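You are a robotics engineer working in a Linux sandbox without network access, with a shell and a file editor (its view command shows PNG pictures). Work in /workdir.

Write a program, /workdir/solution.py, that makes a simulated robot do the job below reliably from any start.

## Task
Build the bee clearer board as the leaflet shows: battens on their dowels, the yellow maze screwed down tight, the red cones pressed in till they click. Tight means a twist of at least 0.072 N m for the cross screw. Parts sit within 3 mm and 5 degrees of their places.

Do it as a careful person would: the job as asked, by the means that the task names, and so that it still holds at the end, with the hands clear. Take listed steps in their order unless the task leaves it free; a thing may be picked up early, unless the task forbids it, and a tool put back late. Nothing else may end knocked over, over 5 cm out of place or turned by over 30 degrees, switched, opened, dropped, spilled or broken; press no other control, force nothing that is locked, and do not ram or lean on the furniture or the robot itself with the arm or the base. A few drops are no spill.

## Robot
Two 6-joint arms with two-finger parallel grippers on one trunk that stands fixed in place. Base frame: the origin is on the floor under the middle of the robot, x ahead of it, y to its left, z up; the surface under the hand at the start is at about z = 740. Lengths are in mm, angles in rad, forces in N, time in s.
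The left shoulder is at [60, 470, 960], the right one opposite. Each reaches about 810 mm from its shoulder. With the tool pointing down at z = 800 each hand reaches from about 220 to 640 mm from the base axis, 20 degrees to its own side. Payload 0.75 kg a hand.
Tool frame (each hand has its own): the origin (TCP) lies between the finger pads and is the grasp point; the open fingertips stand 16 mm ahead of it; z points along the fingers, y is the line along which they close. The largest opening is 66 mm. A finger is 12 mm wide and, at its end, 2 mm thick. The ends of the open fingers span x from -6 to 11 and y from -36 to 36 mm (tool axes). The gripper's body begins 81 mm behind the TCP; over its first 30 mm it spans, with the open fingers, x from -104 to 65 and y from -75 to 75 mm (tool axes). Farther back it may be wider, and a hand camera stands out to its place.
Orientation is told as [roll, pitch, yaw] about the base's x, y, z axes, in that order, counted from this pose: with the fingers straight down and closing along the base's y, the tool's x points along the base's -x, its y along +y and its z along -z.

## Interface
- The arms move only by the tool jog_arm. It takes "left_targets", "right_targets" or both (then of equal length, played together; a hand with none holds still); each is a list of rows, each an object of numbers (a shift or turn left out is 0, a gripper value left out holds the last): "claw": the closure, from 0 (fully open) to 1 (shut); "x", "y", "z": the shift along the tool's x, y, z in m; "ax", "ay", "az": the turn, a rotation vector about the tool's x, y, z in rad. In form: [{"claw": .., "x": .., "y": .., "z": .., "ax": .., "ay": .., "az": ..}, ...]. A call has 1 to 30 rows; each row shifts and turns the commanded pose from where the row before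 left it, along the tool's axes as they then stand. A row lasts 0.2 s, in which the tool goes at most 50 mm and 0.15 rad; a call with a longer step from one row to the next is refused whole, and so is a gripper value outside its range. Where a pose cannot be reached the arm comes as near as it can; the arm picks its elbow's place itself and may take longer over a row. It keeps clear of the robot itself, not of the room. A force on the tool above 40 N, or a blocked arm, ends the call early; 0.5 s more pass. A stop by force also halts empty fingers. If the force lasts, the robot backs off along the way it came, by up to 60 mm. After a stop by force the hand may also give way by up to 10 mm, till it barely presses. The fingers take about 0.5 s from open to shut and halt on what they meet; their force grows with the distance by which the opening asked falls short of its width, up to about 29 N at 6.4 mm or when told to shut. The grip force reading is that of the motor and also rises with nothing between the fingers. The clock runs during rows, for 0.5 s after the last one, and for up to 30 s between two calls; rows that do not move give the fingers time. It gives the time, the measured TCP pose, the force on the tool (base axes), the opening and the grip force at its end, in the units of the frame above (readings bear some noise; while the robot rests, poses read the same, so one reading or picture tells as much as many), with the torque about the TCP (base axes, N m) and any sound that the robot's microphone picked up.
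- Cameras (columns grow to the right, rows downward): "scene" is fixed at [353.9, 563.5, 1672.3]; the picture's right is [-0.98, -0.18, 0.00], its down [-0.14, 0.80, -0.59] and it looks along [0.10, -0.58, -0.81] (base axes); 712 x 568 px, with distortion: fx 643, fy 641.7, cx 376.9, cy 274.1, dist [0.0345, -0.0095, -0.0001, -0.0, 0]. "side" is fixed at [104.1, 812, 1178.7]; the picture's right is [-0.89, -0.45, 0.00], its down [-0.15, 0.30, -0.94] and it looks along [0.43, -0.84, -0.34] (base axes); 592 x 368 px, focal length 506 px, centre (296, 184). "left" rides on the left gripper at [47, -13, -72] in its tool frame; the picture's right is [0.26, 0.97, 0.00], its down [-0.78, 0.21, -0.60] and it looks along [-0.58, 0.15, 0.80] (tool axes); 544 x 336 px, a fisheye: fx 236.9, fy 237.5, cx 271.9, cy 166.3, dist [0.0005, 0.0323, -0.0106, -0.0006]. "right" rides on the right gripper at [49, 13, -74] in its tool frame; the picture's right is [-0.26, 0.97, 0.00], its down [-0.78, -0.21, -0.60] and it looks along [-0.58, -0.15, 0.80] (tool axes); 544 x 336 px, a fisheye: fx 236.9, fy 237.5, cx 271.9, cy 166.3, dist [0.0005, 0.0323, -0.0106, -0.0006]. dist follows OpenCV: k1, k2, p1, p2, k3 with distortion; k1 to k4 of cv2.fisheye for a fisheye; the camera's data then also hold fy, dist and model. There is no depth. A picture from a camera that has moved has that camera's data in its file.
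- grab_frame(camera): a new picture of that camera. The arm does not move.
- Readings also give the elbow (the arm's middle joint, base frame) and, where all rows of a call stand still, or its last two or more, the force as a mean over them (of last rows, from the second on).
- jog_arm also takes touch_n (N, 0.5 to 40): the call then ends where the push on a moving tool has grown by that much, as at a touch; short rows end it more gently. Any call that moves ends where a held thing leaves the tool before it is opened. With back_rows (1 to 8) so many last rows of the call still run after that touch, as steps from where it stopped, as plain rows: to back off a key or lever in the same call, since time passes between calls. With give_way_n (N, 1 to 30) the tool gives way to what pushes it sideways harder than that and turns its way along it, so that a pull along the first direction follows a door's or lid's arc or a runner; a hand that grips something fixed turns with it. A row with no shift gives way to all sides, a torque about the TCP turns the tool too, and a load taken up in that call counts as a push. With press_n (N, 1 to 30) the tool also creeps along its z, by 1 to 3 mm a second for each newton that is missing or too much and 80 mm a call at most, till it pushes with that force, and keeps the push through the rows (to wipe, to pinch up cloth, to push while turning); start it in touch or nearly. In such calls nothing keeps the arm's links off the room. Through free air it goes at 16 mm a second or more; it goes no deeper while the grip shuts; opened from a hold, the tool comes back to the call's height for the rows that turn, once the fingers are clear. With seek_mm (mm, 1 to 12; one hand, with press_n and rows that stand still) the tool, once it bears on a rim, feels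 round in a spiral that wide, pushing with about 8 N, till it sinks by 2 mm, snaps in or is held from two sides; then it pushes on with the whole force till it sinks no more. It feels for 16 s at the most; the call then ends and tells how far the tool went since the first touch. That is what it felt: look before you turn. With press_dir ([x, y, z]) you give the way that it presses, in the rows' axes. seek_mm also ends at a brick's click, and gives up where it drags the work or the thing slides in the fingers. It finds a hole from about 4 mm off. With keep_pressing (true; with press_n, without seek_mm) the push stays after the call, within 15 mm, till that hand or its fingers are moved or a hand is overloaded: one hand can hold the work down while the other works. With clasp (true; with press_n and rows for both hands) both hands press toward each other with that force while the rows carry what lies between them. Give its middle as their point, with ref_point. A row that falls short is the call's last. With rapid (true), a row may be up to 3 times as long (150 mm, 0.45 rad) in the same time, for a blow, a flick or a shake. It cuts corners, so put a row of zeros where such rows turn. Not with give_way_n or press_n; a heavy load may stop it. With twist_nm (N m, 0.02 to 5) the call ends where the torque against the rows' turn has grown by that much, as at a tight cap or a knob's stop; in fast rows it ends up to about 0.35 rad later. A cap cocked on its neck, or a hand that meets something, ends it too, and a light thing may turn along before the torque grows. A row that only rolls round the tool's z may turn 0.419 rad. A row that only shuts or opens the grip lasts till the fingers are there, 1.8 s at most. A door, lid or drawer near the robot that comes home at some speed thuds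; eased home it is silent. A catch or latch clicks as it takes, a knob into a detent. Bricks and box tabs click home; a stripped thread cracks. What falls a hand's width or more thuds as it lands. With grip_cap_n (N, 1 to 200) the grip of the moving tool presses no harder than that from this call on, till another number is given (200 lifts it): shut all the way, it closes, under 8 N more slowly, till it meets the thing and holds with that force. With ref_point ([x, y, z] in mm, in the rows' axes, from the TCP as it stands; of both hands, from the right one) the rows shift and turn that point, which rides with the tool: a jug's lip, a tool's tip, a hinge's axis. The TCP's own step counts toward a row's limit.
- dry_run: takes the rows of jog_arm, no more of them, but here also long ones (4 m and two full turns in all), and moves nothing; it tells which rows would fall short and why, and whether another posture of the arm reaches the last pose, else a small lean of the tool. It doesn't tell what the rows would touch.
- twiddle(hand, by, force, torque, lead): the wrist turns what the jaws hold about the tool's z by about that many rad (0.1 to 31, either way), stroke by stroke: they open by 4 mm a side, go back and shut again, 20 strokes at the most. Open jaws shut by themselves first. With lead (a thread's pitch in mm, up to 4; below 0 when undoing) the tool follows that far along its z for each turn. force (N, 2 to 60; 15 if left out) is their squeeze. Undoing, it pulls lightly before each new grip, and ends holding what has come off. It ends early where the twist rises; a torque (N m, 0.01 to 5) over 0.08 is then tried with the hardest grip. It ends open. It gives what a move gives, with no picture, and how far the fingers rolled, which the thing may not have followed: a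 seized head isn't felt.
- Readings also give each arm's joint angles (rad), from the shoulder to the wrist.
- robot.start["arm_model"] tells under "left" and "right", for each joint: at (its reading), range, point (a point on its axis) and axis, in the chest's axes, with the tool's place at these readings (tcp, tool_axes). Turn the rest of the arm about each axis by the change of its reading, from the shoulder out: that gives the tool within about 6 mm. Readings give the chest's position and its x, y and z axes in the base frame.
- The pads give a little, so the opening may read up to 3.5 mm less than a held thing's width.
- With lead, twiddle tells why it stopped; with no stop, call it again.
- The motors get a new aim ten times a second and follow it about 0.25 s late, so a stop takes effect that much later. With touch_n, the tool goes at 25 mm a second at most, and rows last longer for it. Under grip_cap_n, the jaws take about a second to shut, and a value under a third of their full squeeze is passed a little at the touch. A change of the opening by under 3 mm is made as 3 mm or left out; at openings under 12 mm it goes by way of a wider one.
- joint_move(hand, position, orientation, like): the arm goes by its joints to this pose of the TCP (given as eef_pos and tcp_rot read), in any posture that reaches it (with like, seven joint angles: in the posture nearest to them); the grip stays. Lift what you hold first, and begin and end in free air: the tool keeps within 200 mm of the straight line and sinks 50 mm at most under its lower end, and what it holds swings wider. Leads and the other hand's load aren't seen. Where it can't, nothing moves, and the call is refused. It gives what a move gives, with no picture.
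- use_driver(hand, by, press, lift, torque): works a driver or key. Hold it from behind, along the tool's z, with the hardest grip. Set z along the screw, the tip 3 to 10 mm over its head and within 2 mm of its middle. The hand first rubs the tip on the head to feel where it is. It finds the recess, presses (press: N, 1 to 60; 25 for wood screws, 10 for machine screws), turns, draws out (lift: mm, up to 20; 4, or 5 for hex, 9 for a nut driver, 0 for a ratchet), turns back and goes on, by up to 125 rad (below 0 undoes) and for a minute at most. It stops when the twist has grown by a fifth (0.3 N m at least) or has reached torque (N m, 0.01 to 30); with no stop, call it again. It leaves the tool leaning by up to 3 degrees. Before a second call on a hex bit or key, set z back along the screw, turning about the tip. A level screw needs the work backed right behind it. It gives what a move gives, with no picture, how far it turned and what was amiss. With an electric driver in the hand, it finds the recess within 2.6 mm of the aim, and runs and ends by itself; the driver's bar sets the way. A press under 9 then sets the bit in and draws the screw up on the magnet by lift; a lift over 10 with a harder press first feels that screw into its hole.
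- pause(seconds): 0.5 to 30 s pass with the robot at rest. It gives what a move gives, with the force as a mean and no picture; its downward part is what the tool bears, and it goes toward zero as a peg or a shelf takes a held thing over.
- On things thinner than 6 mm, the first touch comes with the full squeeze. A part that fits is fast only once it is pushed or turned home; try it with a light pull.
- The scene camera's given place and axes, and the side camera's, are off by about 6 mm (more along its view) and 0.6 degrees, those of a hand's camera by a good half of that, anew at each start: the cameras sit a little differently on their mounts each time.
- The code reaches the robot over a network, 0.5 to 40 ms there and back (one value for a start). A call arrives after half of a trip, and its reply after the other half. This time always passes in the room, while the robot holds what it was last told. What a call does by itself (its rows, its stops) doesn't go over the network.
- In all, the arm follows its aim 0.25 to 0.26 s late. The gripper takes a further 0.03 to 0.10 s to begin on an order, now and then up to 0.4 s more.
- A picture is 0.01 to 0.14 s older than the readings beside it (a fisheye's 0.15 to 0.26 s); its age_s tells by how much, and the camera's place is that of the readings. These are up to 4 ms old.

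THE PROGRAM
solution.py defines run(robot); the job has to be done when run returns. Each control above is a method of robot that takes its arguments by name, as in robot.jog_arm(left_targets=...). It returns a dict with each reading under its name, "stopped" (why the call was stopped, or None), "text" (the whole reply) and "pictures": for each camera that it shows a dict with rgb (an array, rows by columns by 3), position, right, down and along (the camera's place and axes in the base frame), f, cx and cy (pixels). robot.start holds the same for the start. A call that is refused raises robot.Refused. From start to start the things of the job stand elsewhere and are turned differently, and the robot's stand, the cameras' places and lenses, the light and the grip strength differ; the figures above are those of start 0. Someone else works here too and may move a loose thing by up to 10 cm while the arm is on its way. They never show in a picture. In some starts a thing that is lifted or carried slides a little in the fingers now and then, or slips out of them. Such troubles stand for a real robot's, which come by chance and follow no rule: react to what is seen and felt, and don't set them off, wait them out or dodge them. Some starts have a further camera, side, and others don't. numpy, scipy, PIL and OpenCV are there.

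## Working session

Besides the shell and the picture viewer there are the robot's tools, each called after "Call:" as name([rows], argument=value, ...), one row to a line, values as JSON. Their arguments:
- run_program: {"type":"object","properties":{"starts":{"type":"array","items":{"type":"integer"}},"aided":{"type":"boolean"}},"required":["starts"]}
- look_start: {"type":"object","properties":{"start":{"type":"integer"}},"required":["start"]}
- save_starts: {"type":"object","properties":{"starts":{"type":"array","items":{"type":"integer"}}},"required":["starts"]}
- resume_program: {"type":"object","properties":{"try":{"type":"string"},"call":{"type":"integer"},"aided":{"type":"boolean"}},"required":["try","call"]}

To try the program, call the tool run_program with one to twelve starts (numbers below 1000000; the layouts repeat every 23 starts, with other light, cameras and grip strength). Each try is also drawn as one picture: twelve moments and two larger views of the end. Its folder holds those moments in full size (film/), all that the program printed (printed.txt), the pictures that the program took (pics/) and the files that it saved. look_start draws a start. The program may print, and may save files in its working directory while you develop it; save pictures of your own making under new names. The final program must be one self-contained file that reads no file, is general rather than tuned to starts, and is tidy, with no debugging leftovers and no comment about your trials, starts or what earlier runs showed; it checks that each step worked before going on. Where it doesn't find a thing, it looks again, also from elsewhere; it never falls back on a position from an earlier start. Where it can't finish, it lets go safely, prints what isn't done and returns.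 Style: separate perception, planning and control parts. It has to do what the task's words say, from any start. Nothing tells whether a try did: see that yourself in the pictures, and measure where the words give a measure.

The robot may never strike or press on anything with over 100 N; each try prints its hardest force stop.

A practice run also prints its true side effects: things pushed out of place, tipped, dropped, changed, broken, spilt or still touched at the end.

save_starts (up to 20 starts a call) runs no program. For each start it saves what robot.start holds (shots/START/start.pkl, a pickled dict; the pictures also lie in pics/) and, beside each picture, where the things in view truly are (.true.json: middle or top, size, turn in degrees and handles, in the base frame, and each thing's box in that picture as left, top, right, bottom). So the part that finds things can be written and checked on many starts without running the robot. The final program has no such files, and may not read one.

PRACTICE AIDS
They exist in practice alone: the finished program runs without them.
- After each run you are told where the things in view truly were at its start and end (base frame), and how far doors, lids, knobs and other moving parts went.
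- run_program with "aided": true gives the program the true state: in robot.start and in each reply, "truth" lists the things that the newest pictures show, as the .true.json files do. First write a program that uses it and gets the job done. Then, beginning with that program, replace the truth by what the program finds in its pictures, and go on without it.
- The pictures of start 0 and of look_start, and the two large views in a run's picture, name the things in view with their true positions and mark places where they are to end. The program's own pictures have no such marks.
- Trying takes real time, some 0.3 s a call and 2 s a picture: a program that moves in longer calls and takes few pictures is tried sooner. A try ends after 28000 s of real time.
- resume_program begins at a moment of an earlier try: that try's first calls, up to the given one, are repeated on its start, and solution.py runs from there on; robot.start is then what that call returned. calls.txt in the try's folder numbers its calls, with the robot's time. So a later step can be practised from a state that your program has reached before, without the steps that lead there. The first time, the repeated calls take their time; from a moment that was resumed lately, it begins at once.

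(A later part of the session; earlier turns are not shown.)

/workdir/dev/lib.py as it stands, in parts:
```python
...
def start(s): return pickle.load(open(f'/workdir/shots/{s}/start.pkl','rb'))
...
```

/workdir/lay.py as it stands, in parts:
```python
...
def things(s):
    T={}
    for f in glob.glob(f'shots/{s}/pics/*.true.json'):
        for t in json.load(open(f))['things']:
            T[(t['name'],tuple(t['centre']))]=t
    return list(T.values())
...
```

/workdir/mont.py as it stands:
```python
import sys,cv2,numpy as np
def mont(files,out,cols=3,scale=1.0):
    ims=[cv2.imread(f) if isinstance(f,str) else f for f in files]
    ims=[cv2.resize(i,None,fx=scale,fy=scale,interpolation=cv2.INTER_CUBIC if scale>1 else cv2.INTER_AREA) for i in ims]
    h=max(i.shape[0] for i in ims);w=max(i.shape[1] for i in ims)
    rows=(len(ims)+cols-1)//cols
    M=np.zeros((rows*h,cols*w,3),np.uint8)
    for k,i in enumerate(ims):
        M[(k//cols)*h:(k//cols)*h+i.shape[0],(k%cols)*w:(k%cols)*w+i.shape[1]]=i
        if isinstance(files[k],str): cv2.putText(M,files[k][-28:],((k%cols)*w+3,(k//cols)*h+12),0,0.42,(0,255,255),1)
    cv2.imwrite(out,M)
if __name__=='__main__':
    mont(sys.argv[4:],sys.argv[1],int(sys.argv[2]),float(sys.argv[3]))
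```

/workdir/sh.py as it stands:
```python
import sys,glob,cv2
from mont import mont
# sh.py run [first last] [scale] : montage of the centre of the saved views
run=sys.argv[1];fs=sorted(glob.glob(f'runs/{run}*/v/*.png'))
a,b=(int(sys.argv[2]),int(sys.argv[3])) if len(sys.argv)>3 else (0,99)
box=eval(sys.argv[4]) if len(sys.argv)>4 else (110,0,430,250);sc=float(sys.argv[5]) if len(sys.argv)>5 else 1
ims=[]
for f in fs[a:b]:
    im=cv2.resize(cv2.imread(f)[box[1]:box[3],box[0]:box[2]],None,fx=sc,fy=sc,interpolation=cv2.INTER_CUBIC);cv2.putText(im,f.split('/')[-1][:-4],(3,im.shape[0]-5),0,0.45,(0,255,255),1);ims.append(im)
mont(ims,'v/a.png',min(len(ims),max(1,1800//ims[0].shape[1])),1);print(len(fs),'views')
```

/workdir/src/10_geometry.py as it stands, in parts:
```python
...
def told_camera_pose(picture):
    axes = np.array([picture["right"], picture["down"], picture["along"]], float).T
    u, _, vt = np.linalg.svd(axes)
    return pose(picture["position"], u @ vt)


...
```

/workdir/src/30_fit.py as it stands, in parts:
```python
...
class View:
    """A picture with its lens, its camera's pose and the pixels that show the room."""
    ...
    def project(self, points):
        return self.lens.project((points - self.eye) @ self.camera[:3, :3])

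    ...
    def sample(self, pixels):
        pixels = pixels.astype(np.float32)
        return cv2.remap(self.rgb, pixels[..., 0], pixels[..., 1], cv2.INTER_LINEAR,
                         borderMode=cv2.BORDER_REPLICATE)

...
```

```bash
cd /workdir; cat src/60_control.py dev/ex.py dev/lib.py
```

```text
# ======================================================================================
# Control: moving the soft arms
# ======================================================================================

class Arm:
    """One arm's readings, its last command, and how far its joints lag behind a command.

    Friction leaves each joint some play round the middle of its lag. A command therefore leads
    the wanted angle by that middle, and by the play in the direction of travel.
    """

    PLAY = np.array([0.0055, 0.011, 0.0045, 0.002, 0.0015, 0.005])
    STIFFNESS = np.array([300, 300, 200, 45, 45, 20]) * 1000.0
    LEAST_STEP = np.array([0.003, 0.003, 0.003, 0.0008, 0.0008, 0.003])

    def __init__(self, hand, start):
        self.hand = hand
        self.kinematics = Kinematics(start["arm_model"][hand], np.array(start["chest position"]))
        self.model = ArmModel(self.kinematics)
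        self.read(start)
        self.aim, self.lag = self.q.copy(), np.zeros(6)

    def read(self, reply):
        weights = np.array([10, 10, 10, 3000, 3000, 3000])
        q = self.kinematics.joints(reply[self.hand + "_joint angles"])
        miss = weights * twist_between(self.kinematics.forward(q), told_tool_pose(reply, self.hand))
        jacobian = weights[:, None] * self.kinematics.jacobian(q)
        self.q = q + np.linalg.solve(jacobian.T @ jacobian + 3000 ** 2 * np.eye(6), jacobian.T @ miss)
        self.opening = reply[self.hand + "_gripper_width"]
        self.force = np.array(reply[self.hand + "_force"])

    @property
    def tool(self):
        return self.model.tool(self.q)

    def commands_for(self, path):
        """The aims that make the joints follow a path, and their last directions of travel."""
        aims, heading, turning_point = [], np.zeros(6), self.q
        for q in path:
            moves = np.abs(q - turning_point) > 0.0007
            heading = np.where(moves, np.sign(q - turning_point), heading)
            turning_point = np.where(moves, q, turning_point)
            aims.append(q + self.lag + heading * self.PLAY)
        return aims, heading

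    def rows_for(self, aims):
        """The rows that take the command through these aims."""
        poses = [self.kinematics.forward(aim) for aim in [self.aim] + aims]
        steps = [inverse(a) @ b for a, b in zip(poses, poses[1:])]
        self.aim = aims[-1]
        return [dict(zip(("x", "y", "z", "ax", "ay", "az"),
                         map(float, np.r_[step[:3, 3] / 1000, rotvec(step[:3, :3])])))
                for step in steps]

    def learn_lag(self, before, heading):
        """Learns from a move through free air that began at the angles before."""
        stuck = (self.q - before) * heading < 0.0004
        surprise = self.aim - self.q - heading * self.PLAY - self.lag
        trust = np.where(stuck | (np.abs(self.q - before).max() > 0.1), 0.8, 0.5)
        self.lag = self.lag + np.abs(heading) * trust * surprise

    def pressing(self, q, force):
        """The angles to ask for, so that the tool stays at q and pushes with this force."""
        return q + self.kinematics.jacobian(q)[:3].T @ force / self.STIFFNESS

    def circling(self, q, radii):
        """A path on which the wrist alone leads the tool round its place at q."""
        sideways = self.kinematics.jacobian(q)[:2, 3:]
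        upright = np.vstack([sideways, 150 * self.kinematics.jacobian(q)[5, 3:]])
        to_joints = np.linalg.solve(upright.T @ upright + 400 * np.eye(3), sideways.T)
        return [q + np.r_[0, 0, 0, to_joints @ (radius * rot_z(1.1 * k)[:2, 0])]
                for k, radius in enumerate(radii)]

    def correction(self, goal):
        """The angles that mend a small miss; its last part is left to the finer wrist."""
        weights = np.array([1, 1, 0.6, 50, 50, 120])
        miss = weights * twist_between(self.tool, goal)
        jacobian = weights[:, None] * self.kinematics.jacobian(self.q + self.model.errors[:6])
        used = np.ones(6, bool)
        for least in (self.LEAST_STEP * [1, 1, 1, 0, 0, 0], self.LEAST_STEP, None):
            step, part = np.zeros(6), jacobian[:, used]
            step[used] = np.linalg.solve(part.T @ part + 30 * np.eye(used.sum()), part.T @ miss)
            if least is not None:
                used &= np.abs(step) >= least
        return self.q + step


class Unreachable(Exception):
    pass


class Rig:
    """Moves the arms, alone or together, and takes their pictures."""

    ROW_SHIFT, ROW_TURN, ROWS = 36.0, 0.11, 30

    def __init__(self, robot):
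        self.robot = robot
        self.arms = {hand: Arm(hand, robot.start) for hand in HANDS}
        self.reply = robot.start

    def call(self, control, **arguments):
        self.reply = getattr(self.robot, control)(**arguments)
        for arm in self.arms.values():
            arm.read(self.reply)
        return self.reply

    def send(self, rows, **options):
        """Sends rows for one or both arms. Returns why they were stopped, or None."""
        for first in range(0, len(next(iter(rows.values()))), self.ROWS):
            targets = {arm.hand + "_targets": own[first:first + self.ROWS] for arm, own in rows.items()}
            stopped = self.call("jog_arm", **targets, **options)["stopped"]
            if stopped:
                for arm in rows:
                    arm.aim = arm.q + arm.lag
                return stopped
        return None

    def follow(self, paths, free=True, opening=None, **options):
        """Leads arms along joint paths of equal length; free says that nothing is in the way."""
        rows, before, headings = {}, {}, {}
        for arm, path in paths.items():
            aims, headings[arm] = arm.commands_for(path)
            rows[arm], before[arm] = arm.rows_for(aims + aims[-1:]), arm.q
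            if opening is not None:
                rows[arm][0]["claw"] = 1 - opening / Fingers.WIDEST
        stopped = self.send(rows, **options)
        if free and not stopped:
            for arm in paths:
                arm.learn_lag(before[arm], headings[arm])
        return stopped

    def _fractions(self, length, speed):
        """Eased fractions of a way that is so many full rows long."""
        count = int(np.ceil(length / speed)) + (2 if length > 0.15 else 0)
        steps = np.minimum(np.minimum(np.arange(count) + 0.5, np.arange(count)[::-1] + 0.5), 2.0)
        return np.cumsum(steps) / steps.sum() if count else np.ones(1)

    def _rows_needed(self, poses):
        twists = np.array([twist_between(a, b) for a, b in zip(poses, poses[1:])])
        return len(twists) * max(norm(twists[:, :3]).max() / self.ROW_SHIFT,
                                 norm(twists[:, 3:]).max() / self.ROW_TURN)

    def swing(self, goals, speed=1.0, **options):
        """Moves arms by their joints to the given angles."""
        length = max(max(self._rows_needed([arm.kinematics.forward(q) for q in np.linspace(arm.q, goal, 9)]),
                         np.abs(goal - arm.q).max() / 0.2) for arm, goal in goals.items())
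        fractions = self._fractions(length, speed)
        return self.follow({arm: [arm.q + f * (goal - arm.q) for f in fractions]
                            for arm, goal in goals.items()}, **options)

    def glide(self, goals, speed=1.0, **options):
        """Moves tools in straight lines to the given poses."""
        length = max(self._rows_needed([arm.tool, goal]) for arm, goal in goals.items())
        fractions, paths = self._fractions(length, speed), {}
        for arm, goal in goals.items():
            start, q = arm.tool, arm.q
            way, paths[arm] = twist_between(start, goal), []
            for fraction in fractions:
                q = arm.model.joints_for(nudged(start, fraction * way), q)
                if q is None:
                    raise Unreachable(f"the {arm.hand} arm cannot reach {goal[:3, 3].round()}")
                paths[arm].append(q)
        return self.follow(paths, **options)

    def settle(self, goals, across=0.7, height=1.2, tries=6):
        """Mends what is left of a move until the tools are at their goals. Returns whether they are."""
        for attempt in range(tries + 1):
            misses = {arm: twist_between(arm.tool, goal) for arm, goal in goals.items()}
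            off = [arm for arm, miss in misses.items()
                   if norm(miss[:2]) > across or abs(miss[2]) > height or norm(miss[3:]) > 0.02]
            if not off or attempt == tries:
                return not off
            self.swing({arm: arm.correction(goals[arm]) for arm in off})

    def set_opening(self, arms, opening, **options):
        rows = {}
        for arm in arms:
            rows[arm] = arm.rows_for([arm.q + arm.lag] * 2) + [{"claw": 1 - opening / Fingers.WIDEST}, {}]
        return self.send(rows, **options)

    def look(self, arm):
        picture = self.robot.grab_frame(camera=arm.hand)["pictures"][arm.hand]
        view = View(picture, arm.tool @ arm.model.mount)
        view.hide_fingers(arm.tool, arm.opening)
        return view
from lib import *
class X:
    """experiment harness: aided start, calibrated arms, checkpoints"""
    def __init__(s,robot):
        s.robot=Rec(robot);s.rig=Rig(s.robot);s.L,s.R=s.rig.arms['left'],s.rig.arms['right'];st=robot.start
        s.truth0=st['truth'];b=[t for t in st['truth'] if t['name']=='clearer board'][0]
        s.board=Part(BOARD,flat_pose(b['centre'][0],b['centre'][1],749,deg(b['yaw']+180)))
        s.cal=Calibration({h:a.model for h,a in s.rig.arms.items()},s.board);s.cal.board_may_have_moved(2,0.01)
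        for h,a in s.rig.arms.items(): a.model.mount,f=find_camera_mount(st['pictures'][h],told_tool_pose(st,h),66)
        s.others=[];s.k=0;s.calls0=0
    def log(s,*a):
        with open('log.txt','a') as f: print(f'[{s.robot.n+s.calls0}]',*a,file=f)
    def save(s,name):
        r=s.robot;s.robot=s.rig.robot=None;c=s.calls0;s.calls0+=r.n
        pickle.dump(s,open(name+'.ck','wb'));open('checkpoints.txt','a').write(f'{name} {s.calls0}\n');s.calls0=c;s.robot=s.rig.robot=r
    @staticmethod
    def load(path,robot):
        s=pickle.load(open('/workdir/runs/'+path+'.ck','rb'));s.robot=s.rig.robot=Rec(robot);return s
    def pic(s,view,fits=(),name=''):
        os.makedirs('v',exist_ok=True);s.k+=1;cv2.imwrite(f'v/{s.k:03d}{name}.png',draw(view,fits));s.robot.note('view',view=view,label=name,k=s.k)
    def az(s,a,p): return np.arctan2(p[1]-a.kinematics.shoulder[1],p[0]-a.kinematics.shoulder[0])
    def reach(s,a,p,yaw=None,leans=(0,10,20,30,40,50)):
        az=s.az(a,p);yaw=az if yaw is None else yaw
        for l in leans:
            P=pose(p,rot(-deg(l)*np.array([-np.sin(az),np.cos(az),0]))@tool_axes(yaw))
            if a.kinematics.stretch(P)<585 and a.model.joints_for(P,a.q) is not None: return P
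    def goto(s,a,P,**k): return s.rig.swing({a:a.model.joints_for(P,a.q)},**k)
    def seeboard(s,a,name='b'):
        v=s.rig.look(a);f=s.cal.see_board(a.hand,a.q,v,BOARD,s.others);s.pic(v,[f],name)
        s.log('board',a.hand,'%.2f %d'%(f.support,f.found),twist_between(a.tool,v.camera@inverse(a.model.mount))*[1,1,1,1e3,1e3,1e3]);return v
    def park(s,a):
        sg=1 if a is s.L else -1;s.goto(a,pose((330,sg*470,1000),tool_axes(0)))
    def calibrate(s):
        s.park(s.L);s.park(s.R);B=s.board.frame
        for a in (s.R,s.L):
            sg=1 if a is s.L else -1
            for (x,y,z,dyaw) in ((150,0,200,0),(170,60,130,0.7),(200,-20,110,-0.7),(120,30,90,0),(240,70,120,1.2)):
                p=apply(B,(sg*x,y,z));P=s.reach(a,p,s.az(a,p)+dyaw)
                if P is None: continue
                s.goto(a,P);s.seeboard(a)
            s.rig.glide({a:shifted(a.tool,(-40,0,80))});s.park(a)
    def truth(s,name,near=None):
        T=[t for t in s.truth0 if t['name']==name]
        return T if near is None else min(T,key=lambda t:norm(np.array(t['centre'][:2])-near[:2]))
    def text(s):
        r=s.rig.reply;return ' | '.join(l for l in r['text'].split('\n') if not l.startswith(('left_','right_','chest','time_s')))
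    def resync(s,a):
        a.aim=a.q.copy();c=a.kinematics.forward(a.aim);e=Rotation.from_matrix(c[:3,:3]@DOWN.T).as_euler('xyz')
        s.rig.call('joint_move',hand=a.hand,position=list(c[:3,3]),orientation=list(e))
    def seepart(s,a,part,prior,name,others=(),v=None):
        v=v or s.rig.look(a);f=best_fit(v,part.shape,[part.frame]*3,prior,others);s.pic(v,[f],name)
        s.log(name,'%.2f %d'%(f.support,f.found),twist_between(part.frame,f.frame)*[1,1,1,1e3,1e3,1e3])
        if f.good(0.6,15): part.frame=f.frame
        return v
import glob,sys,pickle,time,os
sys.path.insert(0,'/workdir');sys.path.insert(0,'/workdir/dev')
for _f in sorted(glob.glob('/workdir/src/*.py')): exec(compile(open(_f).read(),_f,'exec'),globals())
np.set_printoptions(precision=2,suppress=True,linewidth=170)
from mont import mont
class Rec:
    """records all calls to log.pkl (appended)"""
    def __init__(s,robot):
        s.r=robot;s.start=robot.start;s.Refused=robot.Refused;s.f=open('log.pkl','wb');s.n=0
        pickle.dump(('start',{},robot.start),s.f)
    def __getattr__(s,name):
        def f(**k):
            s.n+=1
            r=getattr(s.r,name)(**k);pickle.dump((name,k,r),s.f);s.f.flush();return r
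        return f
    def note(s,name,**k): pickle.dump(('note:'+name,k,None),s.f);s.f.flush()
def readlog(d):
    out=[];f=open(glob.glob(f'/workdir/runs/{d}*/log.pkl')[0],'rb')
    while True:
        try: out.append(pickle.load(f))
        except EOFError: return out
def start(s): return pickle.load(open(f'/workdir/shots/{s}/start.pkl','rb'))
def draw(view,fits=(),scale=1):
    im=np.clip(view.rgb,0,255).astype(np.uint8)[:,:,::-1].copy();im[view.usable==0]=im[view.usable==0]//2+(40,0,40)
    im=cv2.resize(im,None,fx=scale,fy=scale,interpolation=cv2.INTER_CUBIC)
    for f in fits:
        if not hasattr(f,'search'): continue
        for u,ok in zip(f.search.pixels,f.on_edge): cv2.circle(im,tuple(np.rint((u+0.5)*scale-0.5).astype(int)),1,(0,200,0) if ok else (255,0,255),-1)
    return im
def logpics(run):
    L=readlog(run);out=[];last=None
    for n,k,r in L:
        if r is not None and r.get('time_s') is not None: last=r
        if n=='grab_frame': out.append((k['camera'],r['pictures'][k['camera']],last))
    return L[0][2],out
```

```bash
cd /workdir; cat solution.py; cat dev/s1.py dev/sh.py dev/lay.py dev/mont.py; ls runs; cat runs/008_start0/log.txt | head -40; cat shots/0/pics/*scene.true.json | head -c 3500
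```

```text
import sys;sys.path.insert(0,'/workdir/dev')
from ex import *
def run(robot):
    x=X.load('013_start0/standing',robot);rig=x.rig;a=x.R;maze=x.maze
    az=x.az(a,apply(maze.frame,(-70,0,15)))
    def G(h): return pose(apply(maze.frame,(-70,0,10+16+h)),tool_axes(az))@pose((-2.7,0,0))
    for cap in (200,200,15,None):
        rig.glide({a:G(12)});rig.glide({a:G(5.5)});rig.settle({a:G(5.5)},0.6,0.6)
        if cap: rig.set_opening([a],0,grip_cap_n=cap)
        q0=a.q;t0=a.tool;x.log('cap',cap,rig.reply['right_gripper_force'],a.force)
        for F in ((4,8,12,16,19,22,25,28,31,34,38) if cap else (1,2)):
            rig.swing({a:a.pressing(q0,(0,0,-F))},free=False);d=twist_between(t0,a.tool)[:3];f=a.force;rig.call('pause',seconds=1);x.log(F,d,f,twist_between(t0,a.tool)[2].round(2),a.force,a.opening)
            if d[2]<-3.5: break
        rig.swing({a:a.q},free=False);rig.set_opening([a],18)
    rig.glide({a:shifted(a.tool,(0,0,40))});block=x.block
    def H():
        s=apply(block.frame,(0,0,3));A=tool_axes(deg(90)-0.0);A=rot_y(-deg(12))@A;return pose(s-A@(2.7,0,16),A)
    rig.set_opening([a],40);x.goto(a,shifted(H(),(0,0,50)));rig.glide({a:shifted(H(),(0,0,25))});x.seepart(a,block,spread(1,1,0.004,0.01),'block')
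    def H():
        s=apply(block.frame,(-22,0,4));A=tool_axes(0,deg(12));return pose(s-A@(2.7,0,16),A)
from ex import *
def views(run): return {k['k']:k['view'] for n,k,r in readlog(run) if n=='note:view'}
def orth(v,F,xr,yr,res,grid=10,gain=1):
    Xs,Ys=np.meshgrid(np.arange(xr[0],xr[1],res),np.arange(yr[1],yr[0],-res))
    uv=v.project(apply(F,np.stack([Xs,Ys,0*Xs],-1))).astype(np.float32)
    im=np.clip(cv2.remap(v.rgb,uv[...,0],uv[...,1],cv2.INTER_CUBIC)*gain,0,255).astype(np.uint8)[:,:,::-1].copy()
    for gx in np.arange(np.ceil(xr[0]/grid)*grid,xr[1],grid):
        for gy in np.arange(np.ceil(yr[0]/grid)*grid,yr[1],grid):
            cv2.drawMarker(im,(int(round((gx-xr[0])/res)),int(round((yr[1]-gy)/res))),(255,255,0) if gx or gy else (0,0,255),cv2.MARKER_CROSS,5)
    return im
def zoom(v,p,half,scale,fits=(),gain=1):
    u=np.rint(v.project(np.array(p,float))).astype(int);g=View.__new__(View);g.__dict__.update(v.__dict__);g.usable=np.ones_like(v.usable);g.rgb=v.rgb*gain
    im=cv2.copyMakeBorder(draw(g,fits,scale),*[half*scale]*4,cv2.BORDER_CONSTANT);return im[max(u[1],0)*scale:(u[1]+2*half)*scale,max(u[0],0)*scale:(u[0]+2*half)*scale]
def lying_cone(x,y,yaw,tilt=107):
    A=rot_z(deg(yaw))@rot_y(deg(tilt));return pose(np.array([x,y,752])-A[:,2]*18,A)
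if __name__=='__main__':
    V=views('008_start0');ims=[]
    for k in (18,19,20):
        f=best_fit(V[k],MAZE,[flat_pose(557,-446,740,deg(-1))]*3,spread(4,1,0.005,0.04));print(k,f.support,f.frame[:3,3],np.degrees(yaw_of(f.frame)))
        ims.append(orth(V[k],f.frame@pose((0,0,10)),(-90,90),(-35,35),0.2))
    mont(ims[1:],'v/a.png',1,1)
    ims=[]
    for k,c in ((11,(408,-451)),(12,(408,-451)),(13,(408,-451)),(32,(451,293))):
        fs=[fit_shape(V[k],CONE,lying_cone(*c,a),spread(4,1.5,0.03,0.25)) for a in range(0,360,30)];f=max(fs,key=lambda f:f.found*f.support)
        print(k,f.support,apply(f.frame,(0,0,18)),np.degrees(np.arccos(f.frame[2,2])),np.degrees(np.arctan2(f.frame[1,2],f.frame[0,2])))
        ims.append(zoom(V[k],apply(f.frame,(0,0,14)),58,4,[f]))
    mont(ims,'v/b.png',4,1)
003_start0
004_start0
004_start25
004_start9
005_start0
005_start5
006_start0
007_start0
008_start0
009_start0
010_start0
011_start0
012_start0
013_start0
014_start0
015_start0
016_start0
017_start0
[97] board left 0.98 191 [ 0.04 -0.07 -0.2  -0.2   0.26  0.17]
[99] board right 0.96 191 [-0.02  0.01  0.02 -0.52  0.01  0.67]
[107] True
[108] [array([-0.42,  0.16,  0.74, -0.  ,  0.  ,  0.  ]), array([ 0.39, -1.51, -1.26, -0.  ,  0.  , -0.01])]
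[111] 5.5 5.5 29.1
[112] None [array([-1.36,  0.26,  0.37,  0.  ,  0.  , -0.  ]), array([-2.06, -1.04, -1.61, -0.  ,  0.01, -0.  ])] [ 5.5 -4.4 -2.8] [ 4.1  0.7 -0.3]
{"time_s": 0.0, "things": [{"name": "clearer board", "centre": [553.0, -135.0, 753.0], "size": [520.0, 210.0, 26.0], "yaw": -91.0, "tilt": 0, "foot_top_z": [740.0, 766.0], "box": [232, 144, 414, 392]}, {"name": "long batten", "centre": [347.0, -143.0, 749.0], "size": [520.0, 20.0, 18.0], "yaw": -86.0, "tilt": 0, "foot_top_z": [740.0, 758.0], "box": [433, 181, 457, 400]}, {"name": "short batten", "centre": [579.0, 189.0, 749.0], "size": [210.0, 20.0, 18.0], "yaw": -12.0, "tilt": 0, "foot_top_z": [740.0, 758.0], "box": [208, 382, 338, 444]}, {"name": "long batten", "centre": [403.0, -122.0, 749.0], "size": [520.0, 20.0, 18.0], "yaw": -91.0, "tilt": 0, "foot_top_z": [740.0, 758.0], "box": [384, 186, 436, 405]}, {"name": "short batten", "centre": [654.0, 297.0, 749.0], "size": [210.0, 20.0, 18.0], "yaw": -173.0, "tilt": 0, "foot_top_z": [740.0, 758.0], "box": [125, 462, 275, 487]}, {"name": "escape maze", "centre": [557.0, -446.0, 745.0], "size": [164.0, 56.0, 10.0], "yaw": -1.0, "tilt": 0, "foot_top_z": [740.0, 750.0], "box": [324, 126, 402, 150]}, {"name": "escape cone", "centre": [334.0, 197.0, 752.0], "size": [36.0, 36.0, 52.0], "yaw": 156.0, "tilt": 107, "foot_top_z": [722.0, 782.0], "box": [418, 426, 443, 463]}, {"name": "escape cone", "centre": [451.0, 293.0, 752.0], "size": [36.0, 36.0, 52.0], "yaw": 133.0, "tilt": 106, "foot_top_z": [724.0, 780.0], "box": [329, 476, 354, 516]}, {"name": "escape cone", "centre": [408.0, -451.0, 752.0], "size": [36.0, 36.0, 52.0], "yaw": -42.0, "tilt": 106, "foot_top_z": [724.0, 780.0], "box": [422, 134, 448, 146]}, {"name": "escape cone", "centre": [350.0, -530.0, 752.0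], "size": [36.0, 36.0, 52.0], "yaw": -74.0, "tilt": 107, "foot_top_z": [727.0, 778.0], "box": [457, 114, 474, 133]}, {"name": "stubby screwdriver", "centre": [524.0, -548.0, 756.0], "size": [95.0, 36.0, 33.0], "yaw": 31.0, "tilt": 0, "foot_top_z": [740.0, 773.0], "handles": [[502.0, -562.0, 756.0]], "box": [366, 92, 407, 114]}]}cat: dev/sh.py: No such file or directory
cat: dev/lay.py: No such file or directory
cat: dev/mont.py: No such file or directory
```

View /workdir/start0/pics/000_scene.png

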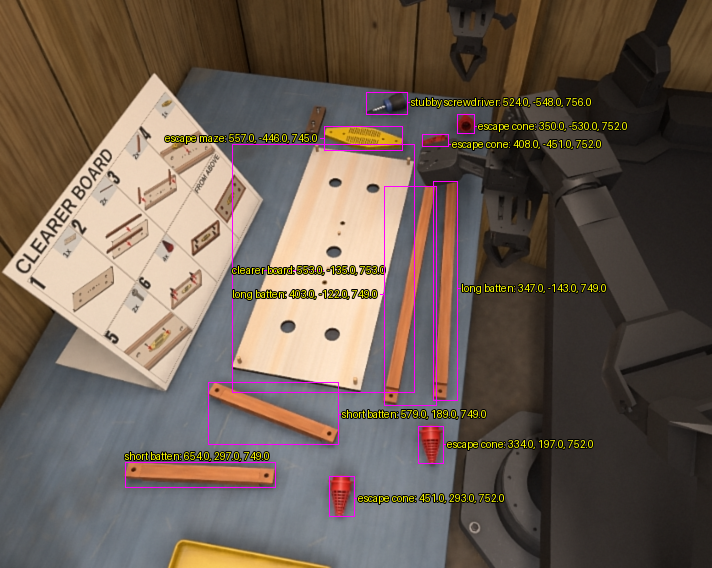

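```bash
cd /workdir; cat lay.py mont.py sh.py; ls; ls shots/0 shots/0/pics; cat runs/008_start0/calls.txt | tail -12 | cut -c1-200; python - <<'E'
import sys;sys.path.insert(0,'.')
from lay import *
for t in things(0): print(t)
E
```

```text
import json,glob,numpy as np,cv2,pickle
from mont import mont
def things(s):
    T={}
    for f in glob.glob(f'shots/{s}/pics/*.true.json'):
        for t in json.load(open(f))['things']:
            T[(t['name'],tuple(t['centre']))]=t
    return list(T.values())
if __name__=='__main__':
    ims=[]
    for s in range(24):
        im=np.full((330,640,3),255,np.uint8)
        P=lambda x,y:(int(300-y*0.45),int(330-(x-100)*0.45))
        for y in (470,-470): cv2.circle(im,P(60,y),int(0.45*300),(200,200,200));cv2.circle(im,P(60,y),int(0.45*600),(200,200,200))
        for t in things(s):
            c=t['centre'];a=np.radians(t['yaw']);L,W,_=t['size']
            u=np.array([np.cos(a),np.sin(a)]);v=np.array([-u[1],u[0]])
            col={'escape cone':(0,0,255),'escape maze':(0,200,200),'stubby screwdriver':(255,0,0),'clearer board':(0,0,0)}.get(t['name'],(0,100,200))
            if t['name']=='escape cone': cv2.circle(im,P(*c[:2]),8,col,2 if t['tilt']>30 else -1);continue
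            pts=np.array([P(*(c[:2]+u*L/2*i+v*W/2*j)) for i,j in((1,1),(1,-1),(-1,-1),(-1,1))])
            cv2.polylines(im,[pts],True,col,1)
            for h in t.get('handles',[]): cv2.circle(im,P(*h[:2]),5,col,-1)
        cv2.putText(im,str(s),(5,20),0,0.7,(0,0,0),2);cv2.rectangle(im,(0,0),(639,329),0)
        ims.append(im)
    mont(ims,'v/a.png',4,0.78)
    for s in range(40):
        st=pickle.load(open(f'shots/{s}/start.pkl','rb'))
        T=things(s)
        b=[t for t in T if t['name']=='clearer board'][0]
        print(s,len(T),b['centre'],b['size'],b['yaw'],list(st['pictures']),st['pictures']['scene']['position'],st['pictures']['scene']['rgb'].shape[:2],st['pictures']['scene']['f'],st['pictures']['left']['rgb'].shape[:2],st['pictures']['left']['f'],st['pictures']['left'].get('model'))
    print(set((t['name'],tuple(t['size']),round(t['tilt']/10)) for s in range(40) for t in things(s)))
import sys,cv2,numpy as np
def mont(files,out,cols=3,scale=1.0):
    ims=[cv2.imread(f) if isinstance(f,str) else f for f in files]
    ims=[cv2.resize(i,None,fx=scale,fy=scale,interpolation=cv2.INTER_CUBIC if scale>1 else cv2.INTER_AREA) for i in ims]
    h=max(i.shape[0] for i in ims);w=max(i.shape[1] for i in ims)
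    rows=(len(ims)+cols-1)//cols
    M=np.zeros((rows*h,cols*w,3),np.uint8)
    for k,i in enumerate(ims):
        M[(k//cols)*h:(k//cols)*h+i.shape[0],(k%cols)*w:(k%cols)*w+i.shape[1]]=i
        if isinstance(files[k],str): cv2.putText(M,files[k][-28:],((k%cols)*w+3,(k//cols)*h+12),0,0.42,(0,255,255),1)
    cv2.imwrite(out,M)
if __name__=='__main__':
    mont(sys.argv[4:],sys.argv[1],int(sys.argv[2]),float(sys.argv[3]))
import sys,glob,cv2
from mont import mont
# sh.py run [first last] [scale] : montage of the centre of the saved views
run=sys.argv[1];fs=sorted(glob.glob(f'runs/{run}*/v/*.png'))
a,b=(int(sys.argv[2]),int(sys.argv[3])) if len(sys.argv)>3 else (0,99)
box=eval(sys.argv[4]) if len(sys.argv)>4 else (110,0,430,250);sc=float(sys.argv[5]) if len(sys.argv)>5 else 1
ims=[]
for f in fs[a:b]:
    im=cv2.resize(cv2.imread(f)[box[1]:box[3],box[0]:box[2]],None,fx=sc,fy=sc,interpolation=cv2.INTER_CUBIC);cv2.putText(im,f.split('/')[-1][:-4],(3,im.shape[0]-5),0,0.45,(0,255,255),1);ims.append(im)
mont(ims,'v/a.png',min(len(ims),max(1,1800//ims[0].shape[1])),1);print(len(fs),'views')
__pycache__
dev
lay.py
mont.py
pics
runs
sh.py
shots
solution.py
src
start0
v
shots/0:
pics
start.pkl

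shots/0/pics:
000_left.json
000_left.png
000_left.true.json
000_right.json
000_right.png
000_right.true.json
000_scene.json
000_scene.png
000_scene.true.json
000_side.json
000_side.png
000_side.true.json
105 170.3 s jog_arm
106 171.2 s jog_arm
107 172.2 s jog_arm
108 173.5 s jog_arm
109 173.5 s grab_frame
110 173.6 s grab_frame
111 175.2 s jog_arm
112 177.8 s jog_arm
113 177.8 s grab_frame
114 177.8 s grab_frame
115 179.4 s jog_arm
116 181.0 s jog_arm
{'name': 'clearer board', 'centre': [553.0, -135.0, 753.0], 'size': [520.0, 210.0, 26.0], 'yaw': -91.0, 'tilt': 0, 'foot_top_z': [740.0, 766.0], 'box': [60, 76, 304, 223]}
{'name': 'long batten', 'centre': [347.0, -143.0, 749.0], 'size': [520.0, 20.0, 18.0], 'yaw': -86.0, 'tilt': 0, 'foot_top_z': [740.0, 758.0], 'box': [46, 23, 323, 115]}
{'name': 'short batten', 'centre': [579.0, 189.0, 749.0], 'size': [210.0, 20.0, 18.0], 'yaw': -12.0, 'tilt': 0, 'foot_top_z': [740.0, 758.0], 'box': [285, 166, 342, 231]}
{'name': 'long batten', 'centre': [403.0, -122.0, 749.0], 'size': [520.0, 20.0, 18.0], 'yaw': -91.0, 'tilt': 0, 'foot_top_z': [740.0, 758.0], 'box': [56, 48, 320, 143]}
{'name': 'short batten', 'centre': [654.0, 297.0, 749.0], 'size': [210.0, 20.0, 18.0], 'yaw': -173.0, 'tilt': 0, 'foot_top_z': [740.0, 758.0], 'box': [325, 202, 350, 254]}
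{'name': 'escape maze', 'centre': [557.0, -446.0, 745.0], 'size': [164.0, 56.0, 10.0], 'yaw': -1.0, 'tilt': 0, 'foot_top_z': [740.0, 750.0], 'box': [47, 106, 60, 118]}
{'name': 'escape cone', 'centre': [334.0, 197.0, 752.0], 'size': [36.0, 36.0, 52.0], 'yaw': 156.0, 'tilt': 107, 'foot_top_z': [722.0, 782.0], 'box': [346, 93, 377, 116]}
{'name': 'escape cone', 'centre': [451.0, 293.0, 752.0], 'size': [36.0, 36.0, 52.0], 'yaw': 133.0, 'tilt': 106, 'foot_top_z': [724.0, 780.0]}
{'name': 'escape cone', 'centre': [408.0, -451.0, 752.0], 'size': [36.0, 36.0, 52.0], 'yaw': -42.0, 'tilt': 106, 'foot_top_z': [724.0, 780.0], 'box': [30, 65, 53, 98]}
{'name': 'escape cone', 'centre': [350.0, -530.0, 752.0], 'size': [36.0, 36.0, 52.0], 'yaw': -74.0, 'tilt': 107, 'foot_top_z': [727.0, 778.0], 'box': [11, 42, 33, 70]}
{'name': 'stubby screwdriver', 'centre': [524.0, -548.0, 756.0], 'size': [95.0, 36.0, 33.0], 'yaw': 31.0, 'tilt': 0, 'foot_top_z': [740.0, 773.0], 'handles': [[502.0, -562.0, 756.0]], 'box': [13, 102, 36, 132]}
```

```bash
cd /workdir; python lay.py | awk 'NR<=24{print}' | cut -c1-220
```

```text
0 11 [553.0, -135.0, 753.0] [520.0, 210.0, 26.0] -91.0 ['scene', 'right', 'left', 'side'] [ 353.9  563.5 1672.3] (568, 712) 643.0 (336, 544) 236.9 fisheye
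1 12 [529.0, -199.0, 753.0] [520.0, 210.0, 26.0] -90.0 ['scene', 'right', 'left', 'side'] [-883.4 1282.5 1953.3] (568, 712) 793.8 (336, 544) 236.9 fisheye
2 10 [643.0, -78.0, 753.0] [520.0, 210.0, 26.0] -95.0 ['scene', 'right', 'left', 'side'] [-424.6 1562.  2214.7] (568, 712) 793.8 (336, 544) 236.9 fisheye
3 10 [576.0, -89.0, 753.0] [520.0, 210.0, 26.0] -98.0 ['scene', 'right', 'left', 'side'] [-305.6  982.3 2038.1] (568, 712) 793.8 (336, 544) 236.9 fisheye
4 12 [580.0, -128.0, 753.0] [520.0, 210.0, 26.0] -97.0 ['scene', 'right', 'left', 'side'] [-7.0000e-01 -5.9820e+02  1.6602e+03] (568, 712) 558.1 (336, 544) 236.9 fisheye
5 12 [528.0, -142.0, 753.0] [520.0, 210.0, 26.0] -91.0 ['scene', 'right', 'left', 'side'] [ 229.4  446.2 1727.6] (568, 712) 507.1 (336, 544) 236.9 fisheye
6 11 [543.0, -186.0, 753.0] [520.0, 210.0, 26.0] -94.0 ['scene', 'right', 'left', 'side'] [ -88.7 1643.6 2236.9] (568, 712) 793.8 (336, 544) 236.9 fisheye
7 11 [606.0, -136.0, 753.0] [520.0, 210.0, 26.0] -93.0 ['scene', 'right', 'left', 'side'] [ -49.5  967.4 2196.7] (568, 712) 793.8 (336, 544) 236.9 fisheye
8 11 [602.0, -91.0, 753.0] [520.0, 210.0, 26.0] -87.0 ['scene', 'right', 'left', 'side'] [ -11.7  808.  1759.7] (568, 712) 793.8 (336, 544) 236.9 fisheye
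9 13 [527.0, -192.0, 753.0] [520.0, 210.0, 26.0] -91.0 ['scene', 'right', 'left', 'side'] [ 692.2  554.9 1493.8] (568, 712) 648.0 (336, 544) 236.9 fisheye
10 11 [528.0, -138.0, 753.0] [520.0, 210.0, 26.0] -90.0 ['scene', 'right', 'left', 'side'] [-635.7  827.7 1888.9] (568, 712) 793.8 (336, 544) 236.9 fisheye
11 11 [566.0, -145.0, 753.0] [520.0, 210.0, 26.0] -92.0 ['scene', 'right', 'left', 'side'] [ 282.7  747.3 1426.7] (568, 712) 616.0 (336, 544) 236.9 fisheye
12 11 [548.0, -142.0, 753.0] [520.0, 210.0, 26.0] -93.0 ['scene', 'right', 'left', 'side'] [ 793.3  652.3 1468.4] (568, 712) 535.3 (336, 544) 236.9 fisheye
13 11 [575.0, -118.0, 753.0] [520.0, 210.0, 26.0] -89.0 ['scene', 'right', 'left', 'side'] [ -47.6  687.8 1856.8] (568, 712) 793.8 (336, 544) 236.9 fisheye
14 11 [547.0, -130.0, 753.0] [520.0, 210.0, 26.0] -89.0 ['scene', 'right', 'left', 'side'] [ 165.3  438.6 1736.4] (568, 712) 614.3 (336, 544) 236.9 fisheye
15 10 [634.0, -95.0, 753.0] [520.0, 210.0, 26.0] -91.0 ['scene', 'right', 'left', 'side'] [ -26.4  781.9 1771.3] (568, 712) 793.8 (336, 544) 236.9 fisheye
16 12 [539.0, -126.0, 753.0] [520.0, 210.0, 26.0] -93.0 ['scene', 'right', 'left', 'side'] [-564.4  837.4 2077.1] (568, 712) 793.8 (336, 544) 236.9 fisheye
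17 11 [610.0, -84.0, 753.0] [520.0, 210.0, 26.0] -93.0 ['scene', 'right', 'left', 'side'] [-292.9  698.3 2290.5] (568, 712) 793.8 (336, 544) 236.9 fisheye
18 11 [591.0, -100.0, 753.0] [520.0, 210.0, 26.0] -90.0 ['scene', 'right', 'left', 'side'] [ 156.6  731.6 1437.3] (568, 712) 631.6 (336, 544) 236.9 fisheye
19 11 [557.0, -132.0, 753.0] [520.0, 210.0, 26.0] -96.0 ['scene', 'right', 'left', 'side'] [ 237.6  541.5 1639.1] (568, 712) 592.1 (336, 544) 236.9 fisheye
20 11 [636.0, -79.0, 753.0] [520.0, 210.0, 26.0] -92.0 ['scene', 'right', 'left', 'side'] [ 251.8  820.8 1396.2] (568, 712) 650.6 (336, 544) 236.9 fisheye
21 10 [640.0, -91.0, 753.0] [520.0, 210.0, 26.0] -91.0 ['scene', 'right', 'left', 'side'] [ -77.   917.7 1714.8] (568, 712) 793.8 (336, 544) 236.9 fisheye
22 11 [571.0, -150.0, 753.0] [520.0, 210.0, 26.0] -89.0 ['scene', 'right', 'left', 'side'] [-404.2 1675.4 2050.4] (568, 712) 793.8 (336, 544) 236.9 fisheye
23 13 [553.0, -136.0, 753.0] [520.0, 210.0, 26.0] -91.0 ['scene', 'right', 'left', 'side'] [ 123.7  499.6 1669.9] (568, 712) 707.4 (336, 544) 236.9 fisheye
```

View /workdir/v/a.png

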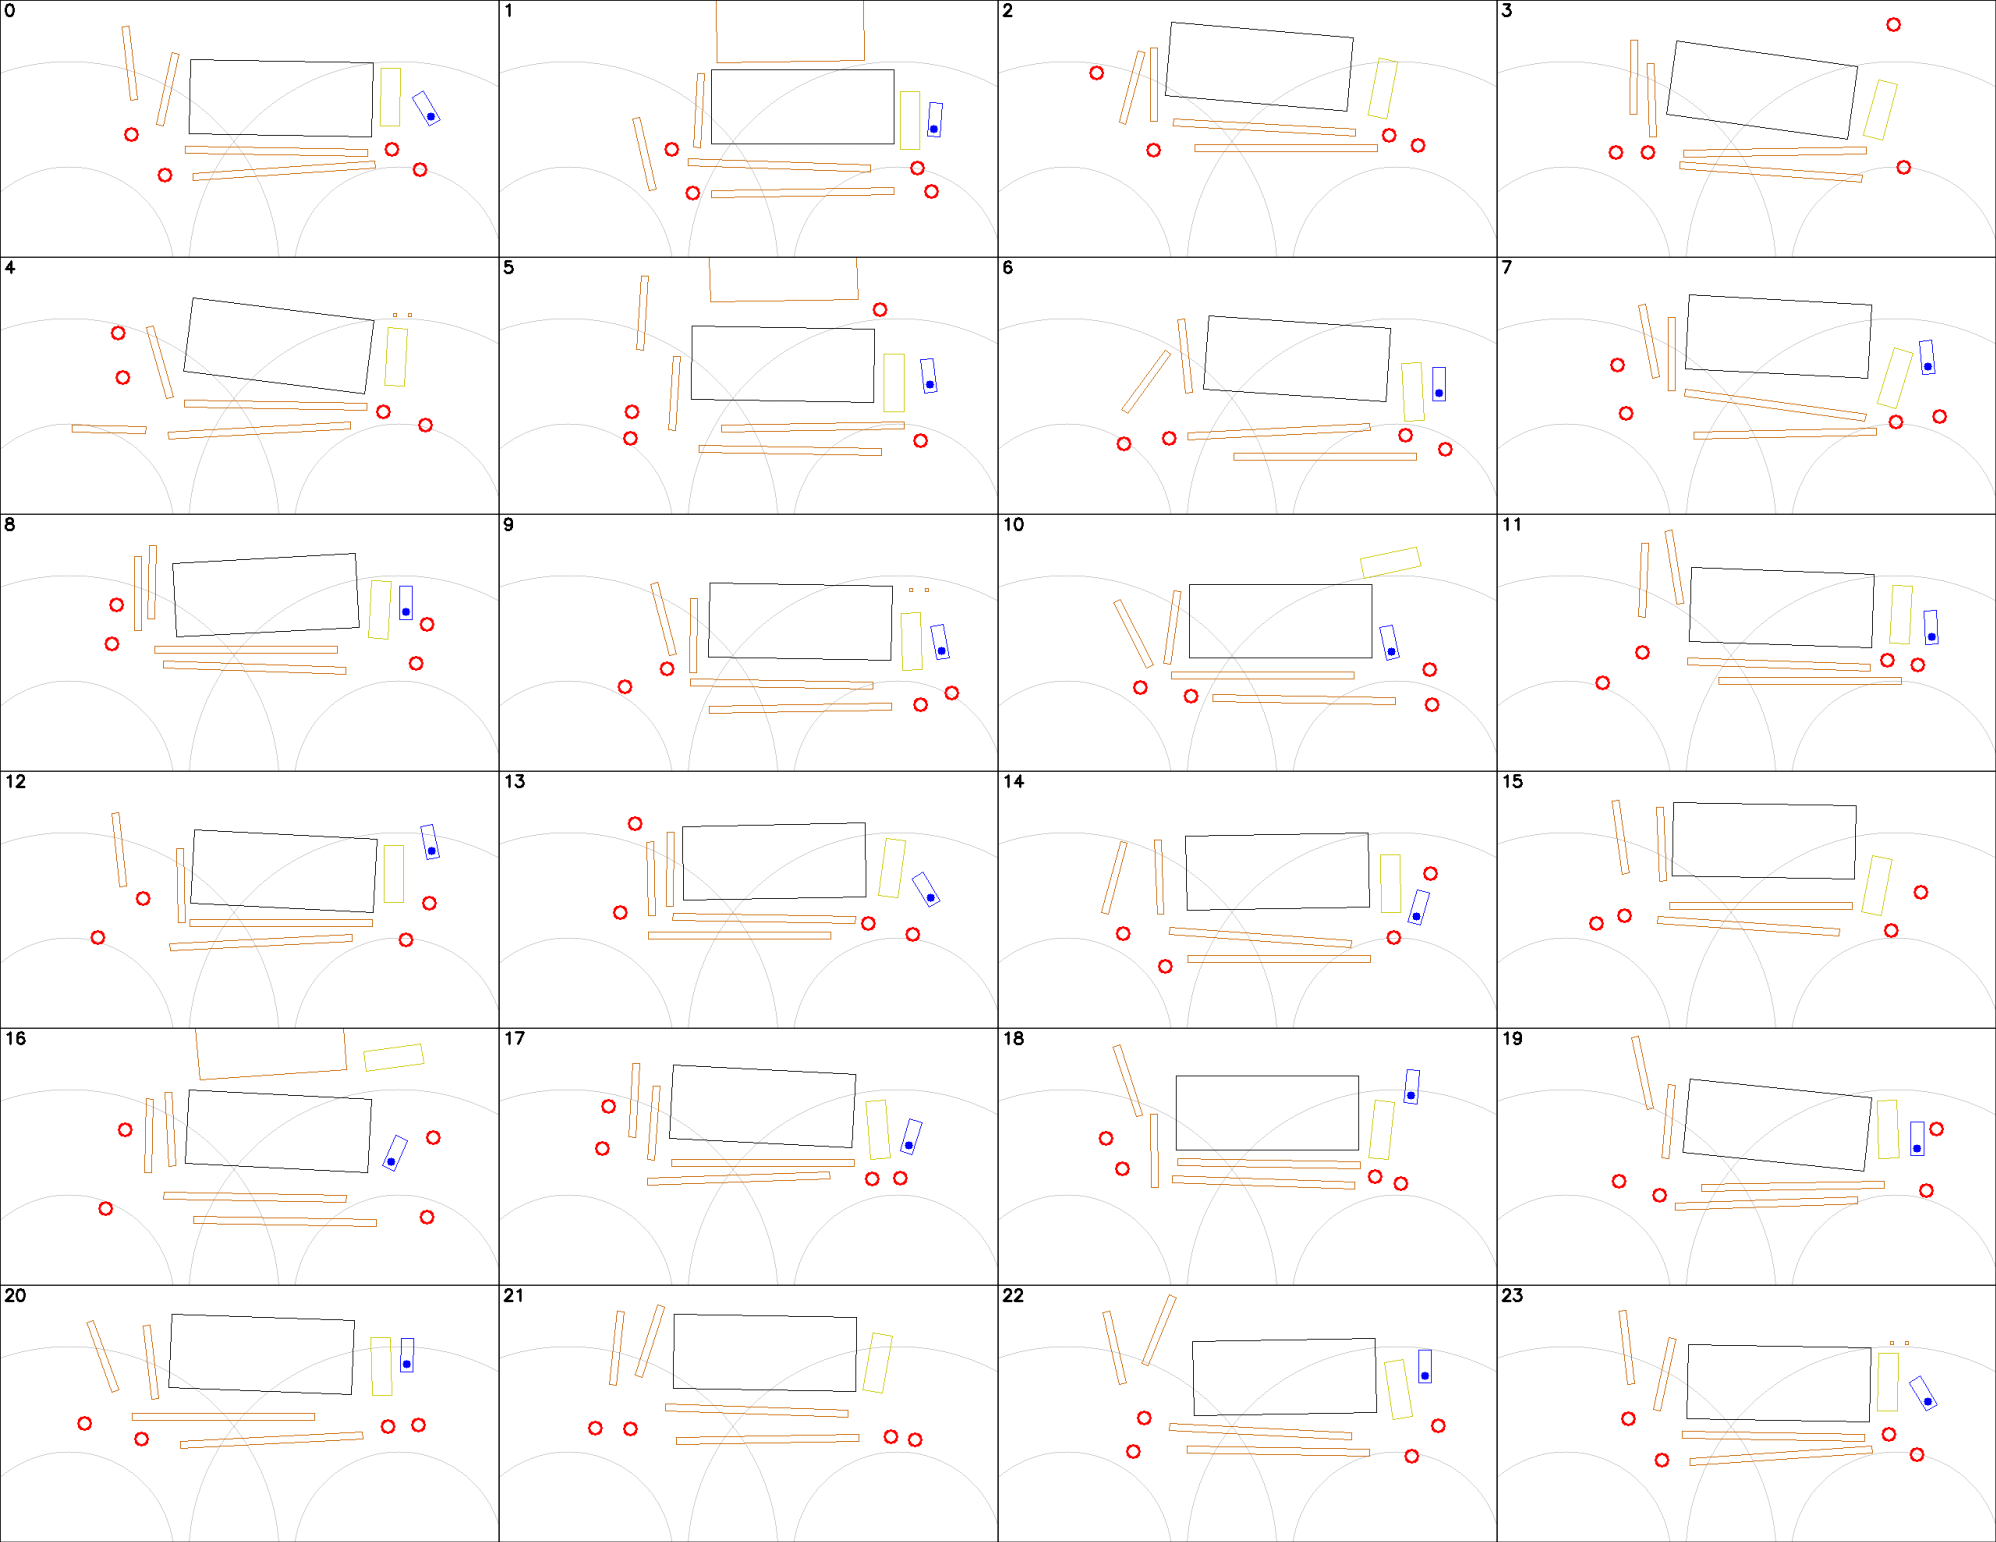

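```bash
cd /workdir
cat > dev/o1.py <<'E'
from ex import *
ims=[]
for s in range(0,40):
    st=start(s);p=st['pictures']['scene'];v=View(p,told_camera_pose(p))
    Y,Xs=np.meshgrid(np.arange(650,-800,-5.),np.arange(950,100,-5.))
    im=v.sample(v.project(np.stack([Xs,Y,0*Xs+740],-1)))[:,:,::-1].clip(0,255).astype(np.uint8).copy()
    cv2.putText(im,str(s),(3,15),0,0.5,(0,255,255),1);ims.append(im)
mont(ims[:36],'v/a.png',6,1)
E
cd /workdir; PYTHONPATH=dev python dev/o1.py
```

```text
Traceback (most recent call last):
  File "/workdir/dev/o1.py", line 1, in <module>
    from ex import *
  File "/workdir/dev/ex.py", line 1, in <module>
    from lib import *
  File "/workdir/dev/lib.py", line 3, in <module>
    for _f in sorted(glob.glob('/workdir/src/*.py')): exec(compile(open(_f).read(),_f,'exec'),globals())
                                                      ~~~~^^^^^^^^^^^^^^^^^^^^^^^^^^^^^^^^^^^^^^^^^^^^^^
  File "/workdir/src/00_head.py", line 10, in <module>
    import cv2
ModuleNotFoundError: No module named 'cv2'
```

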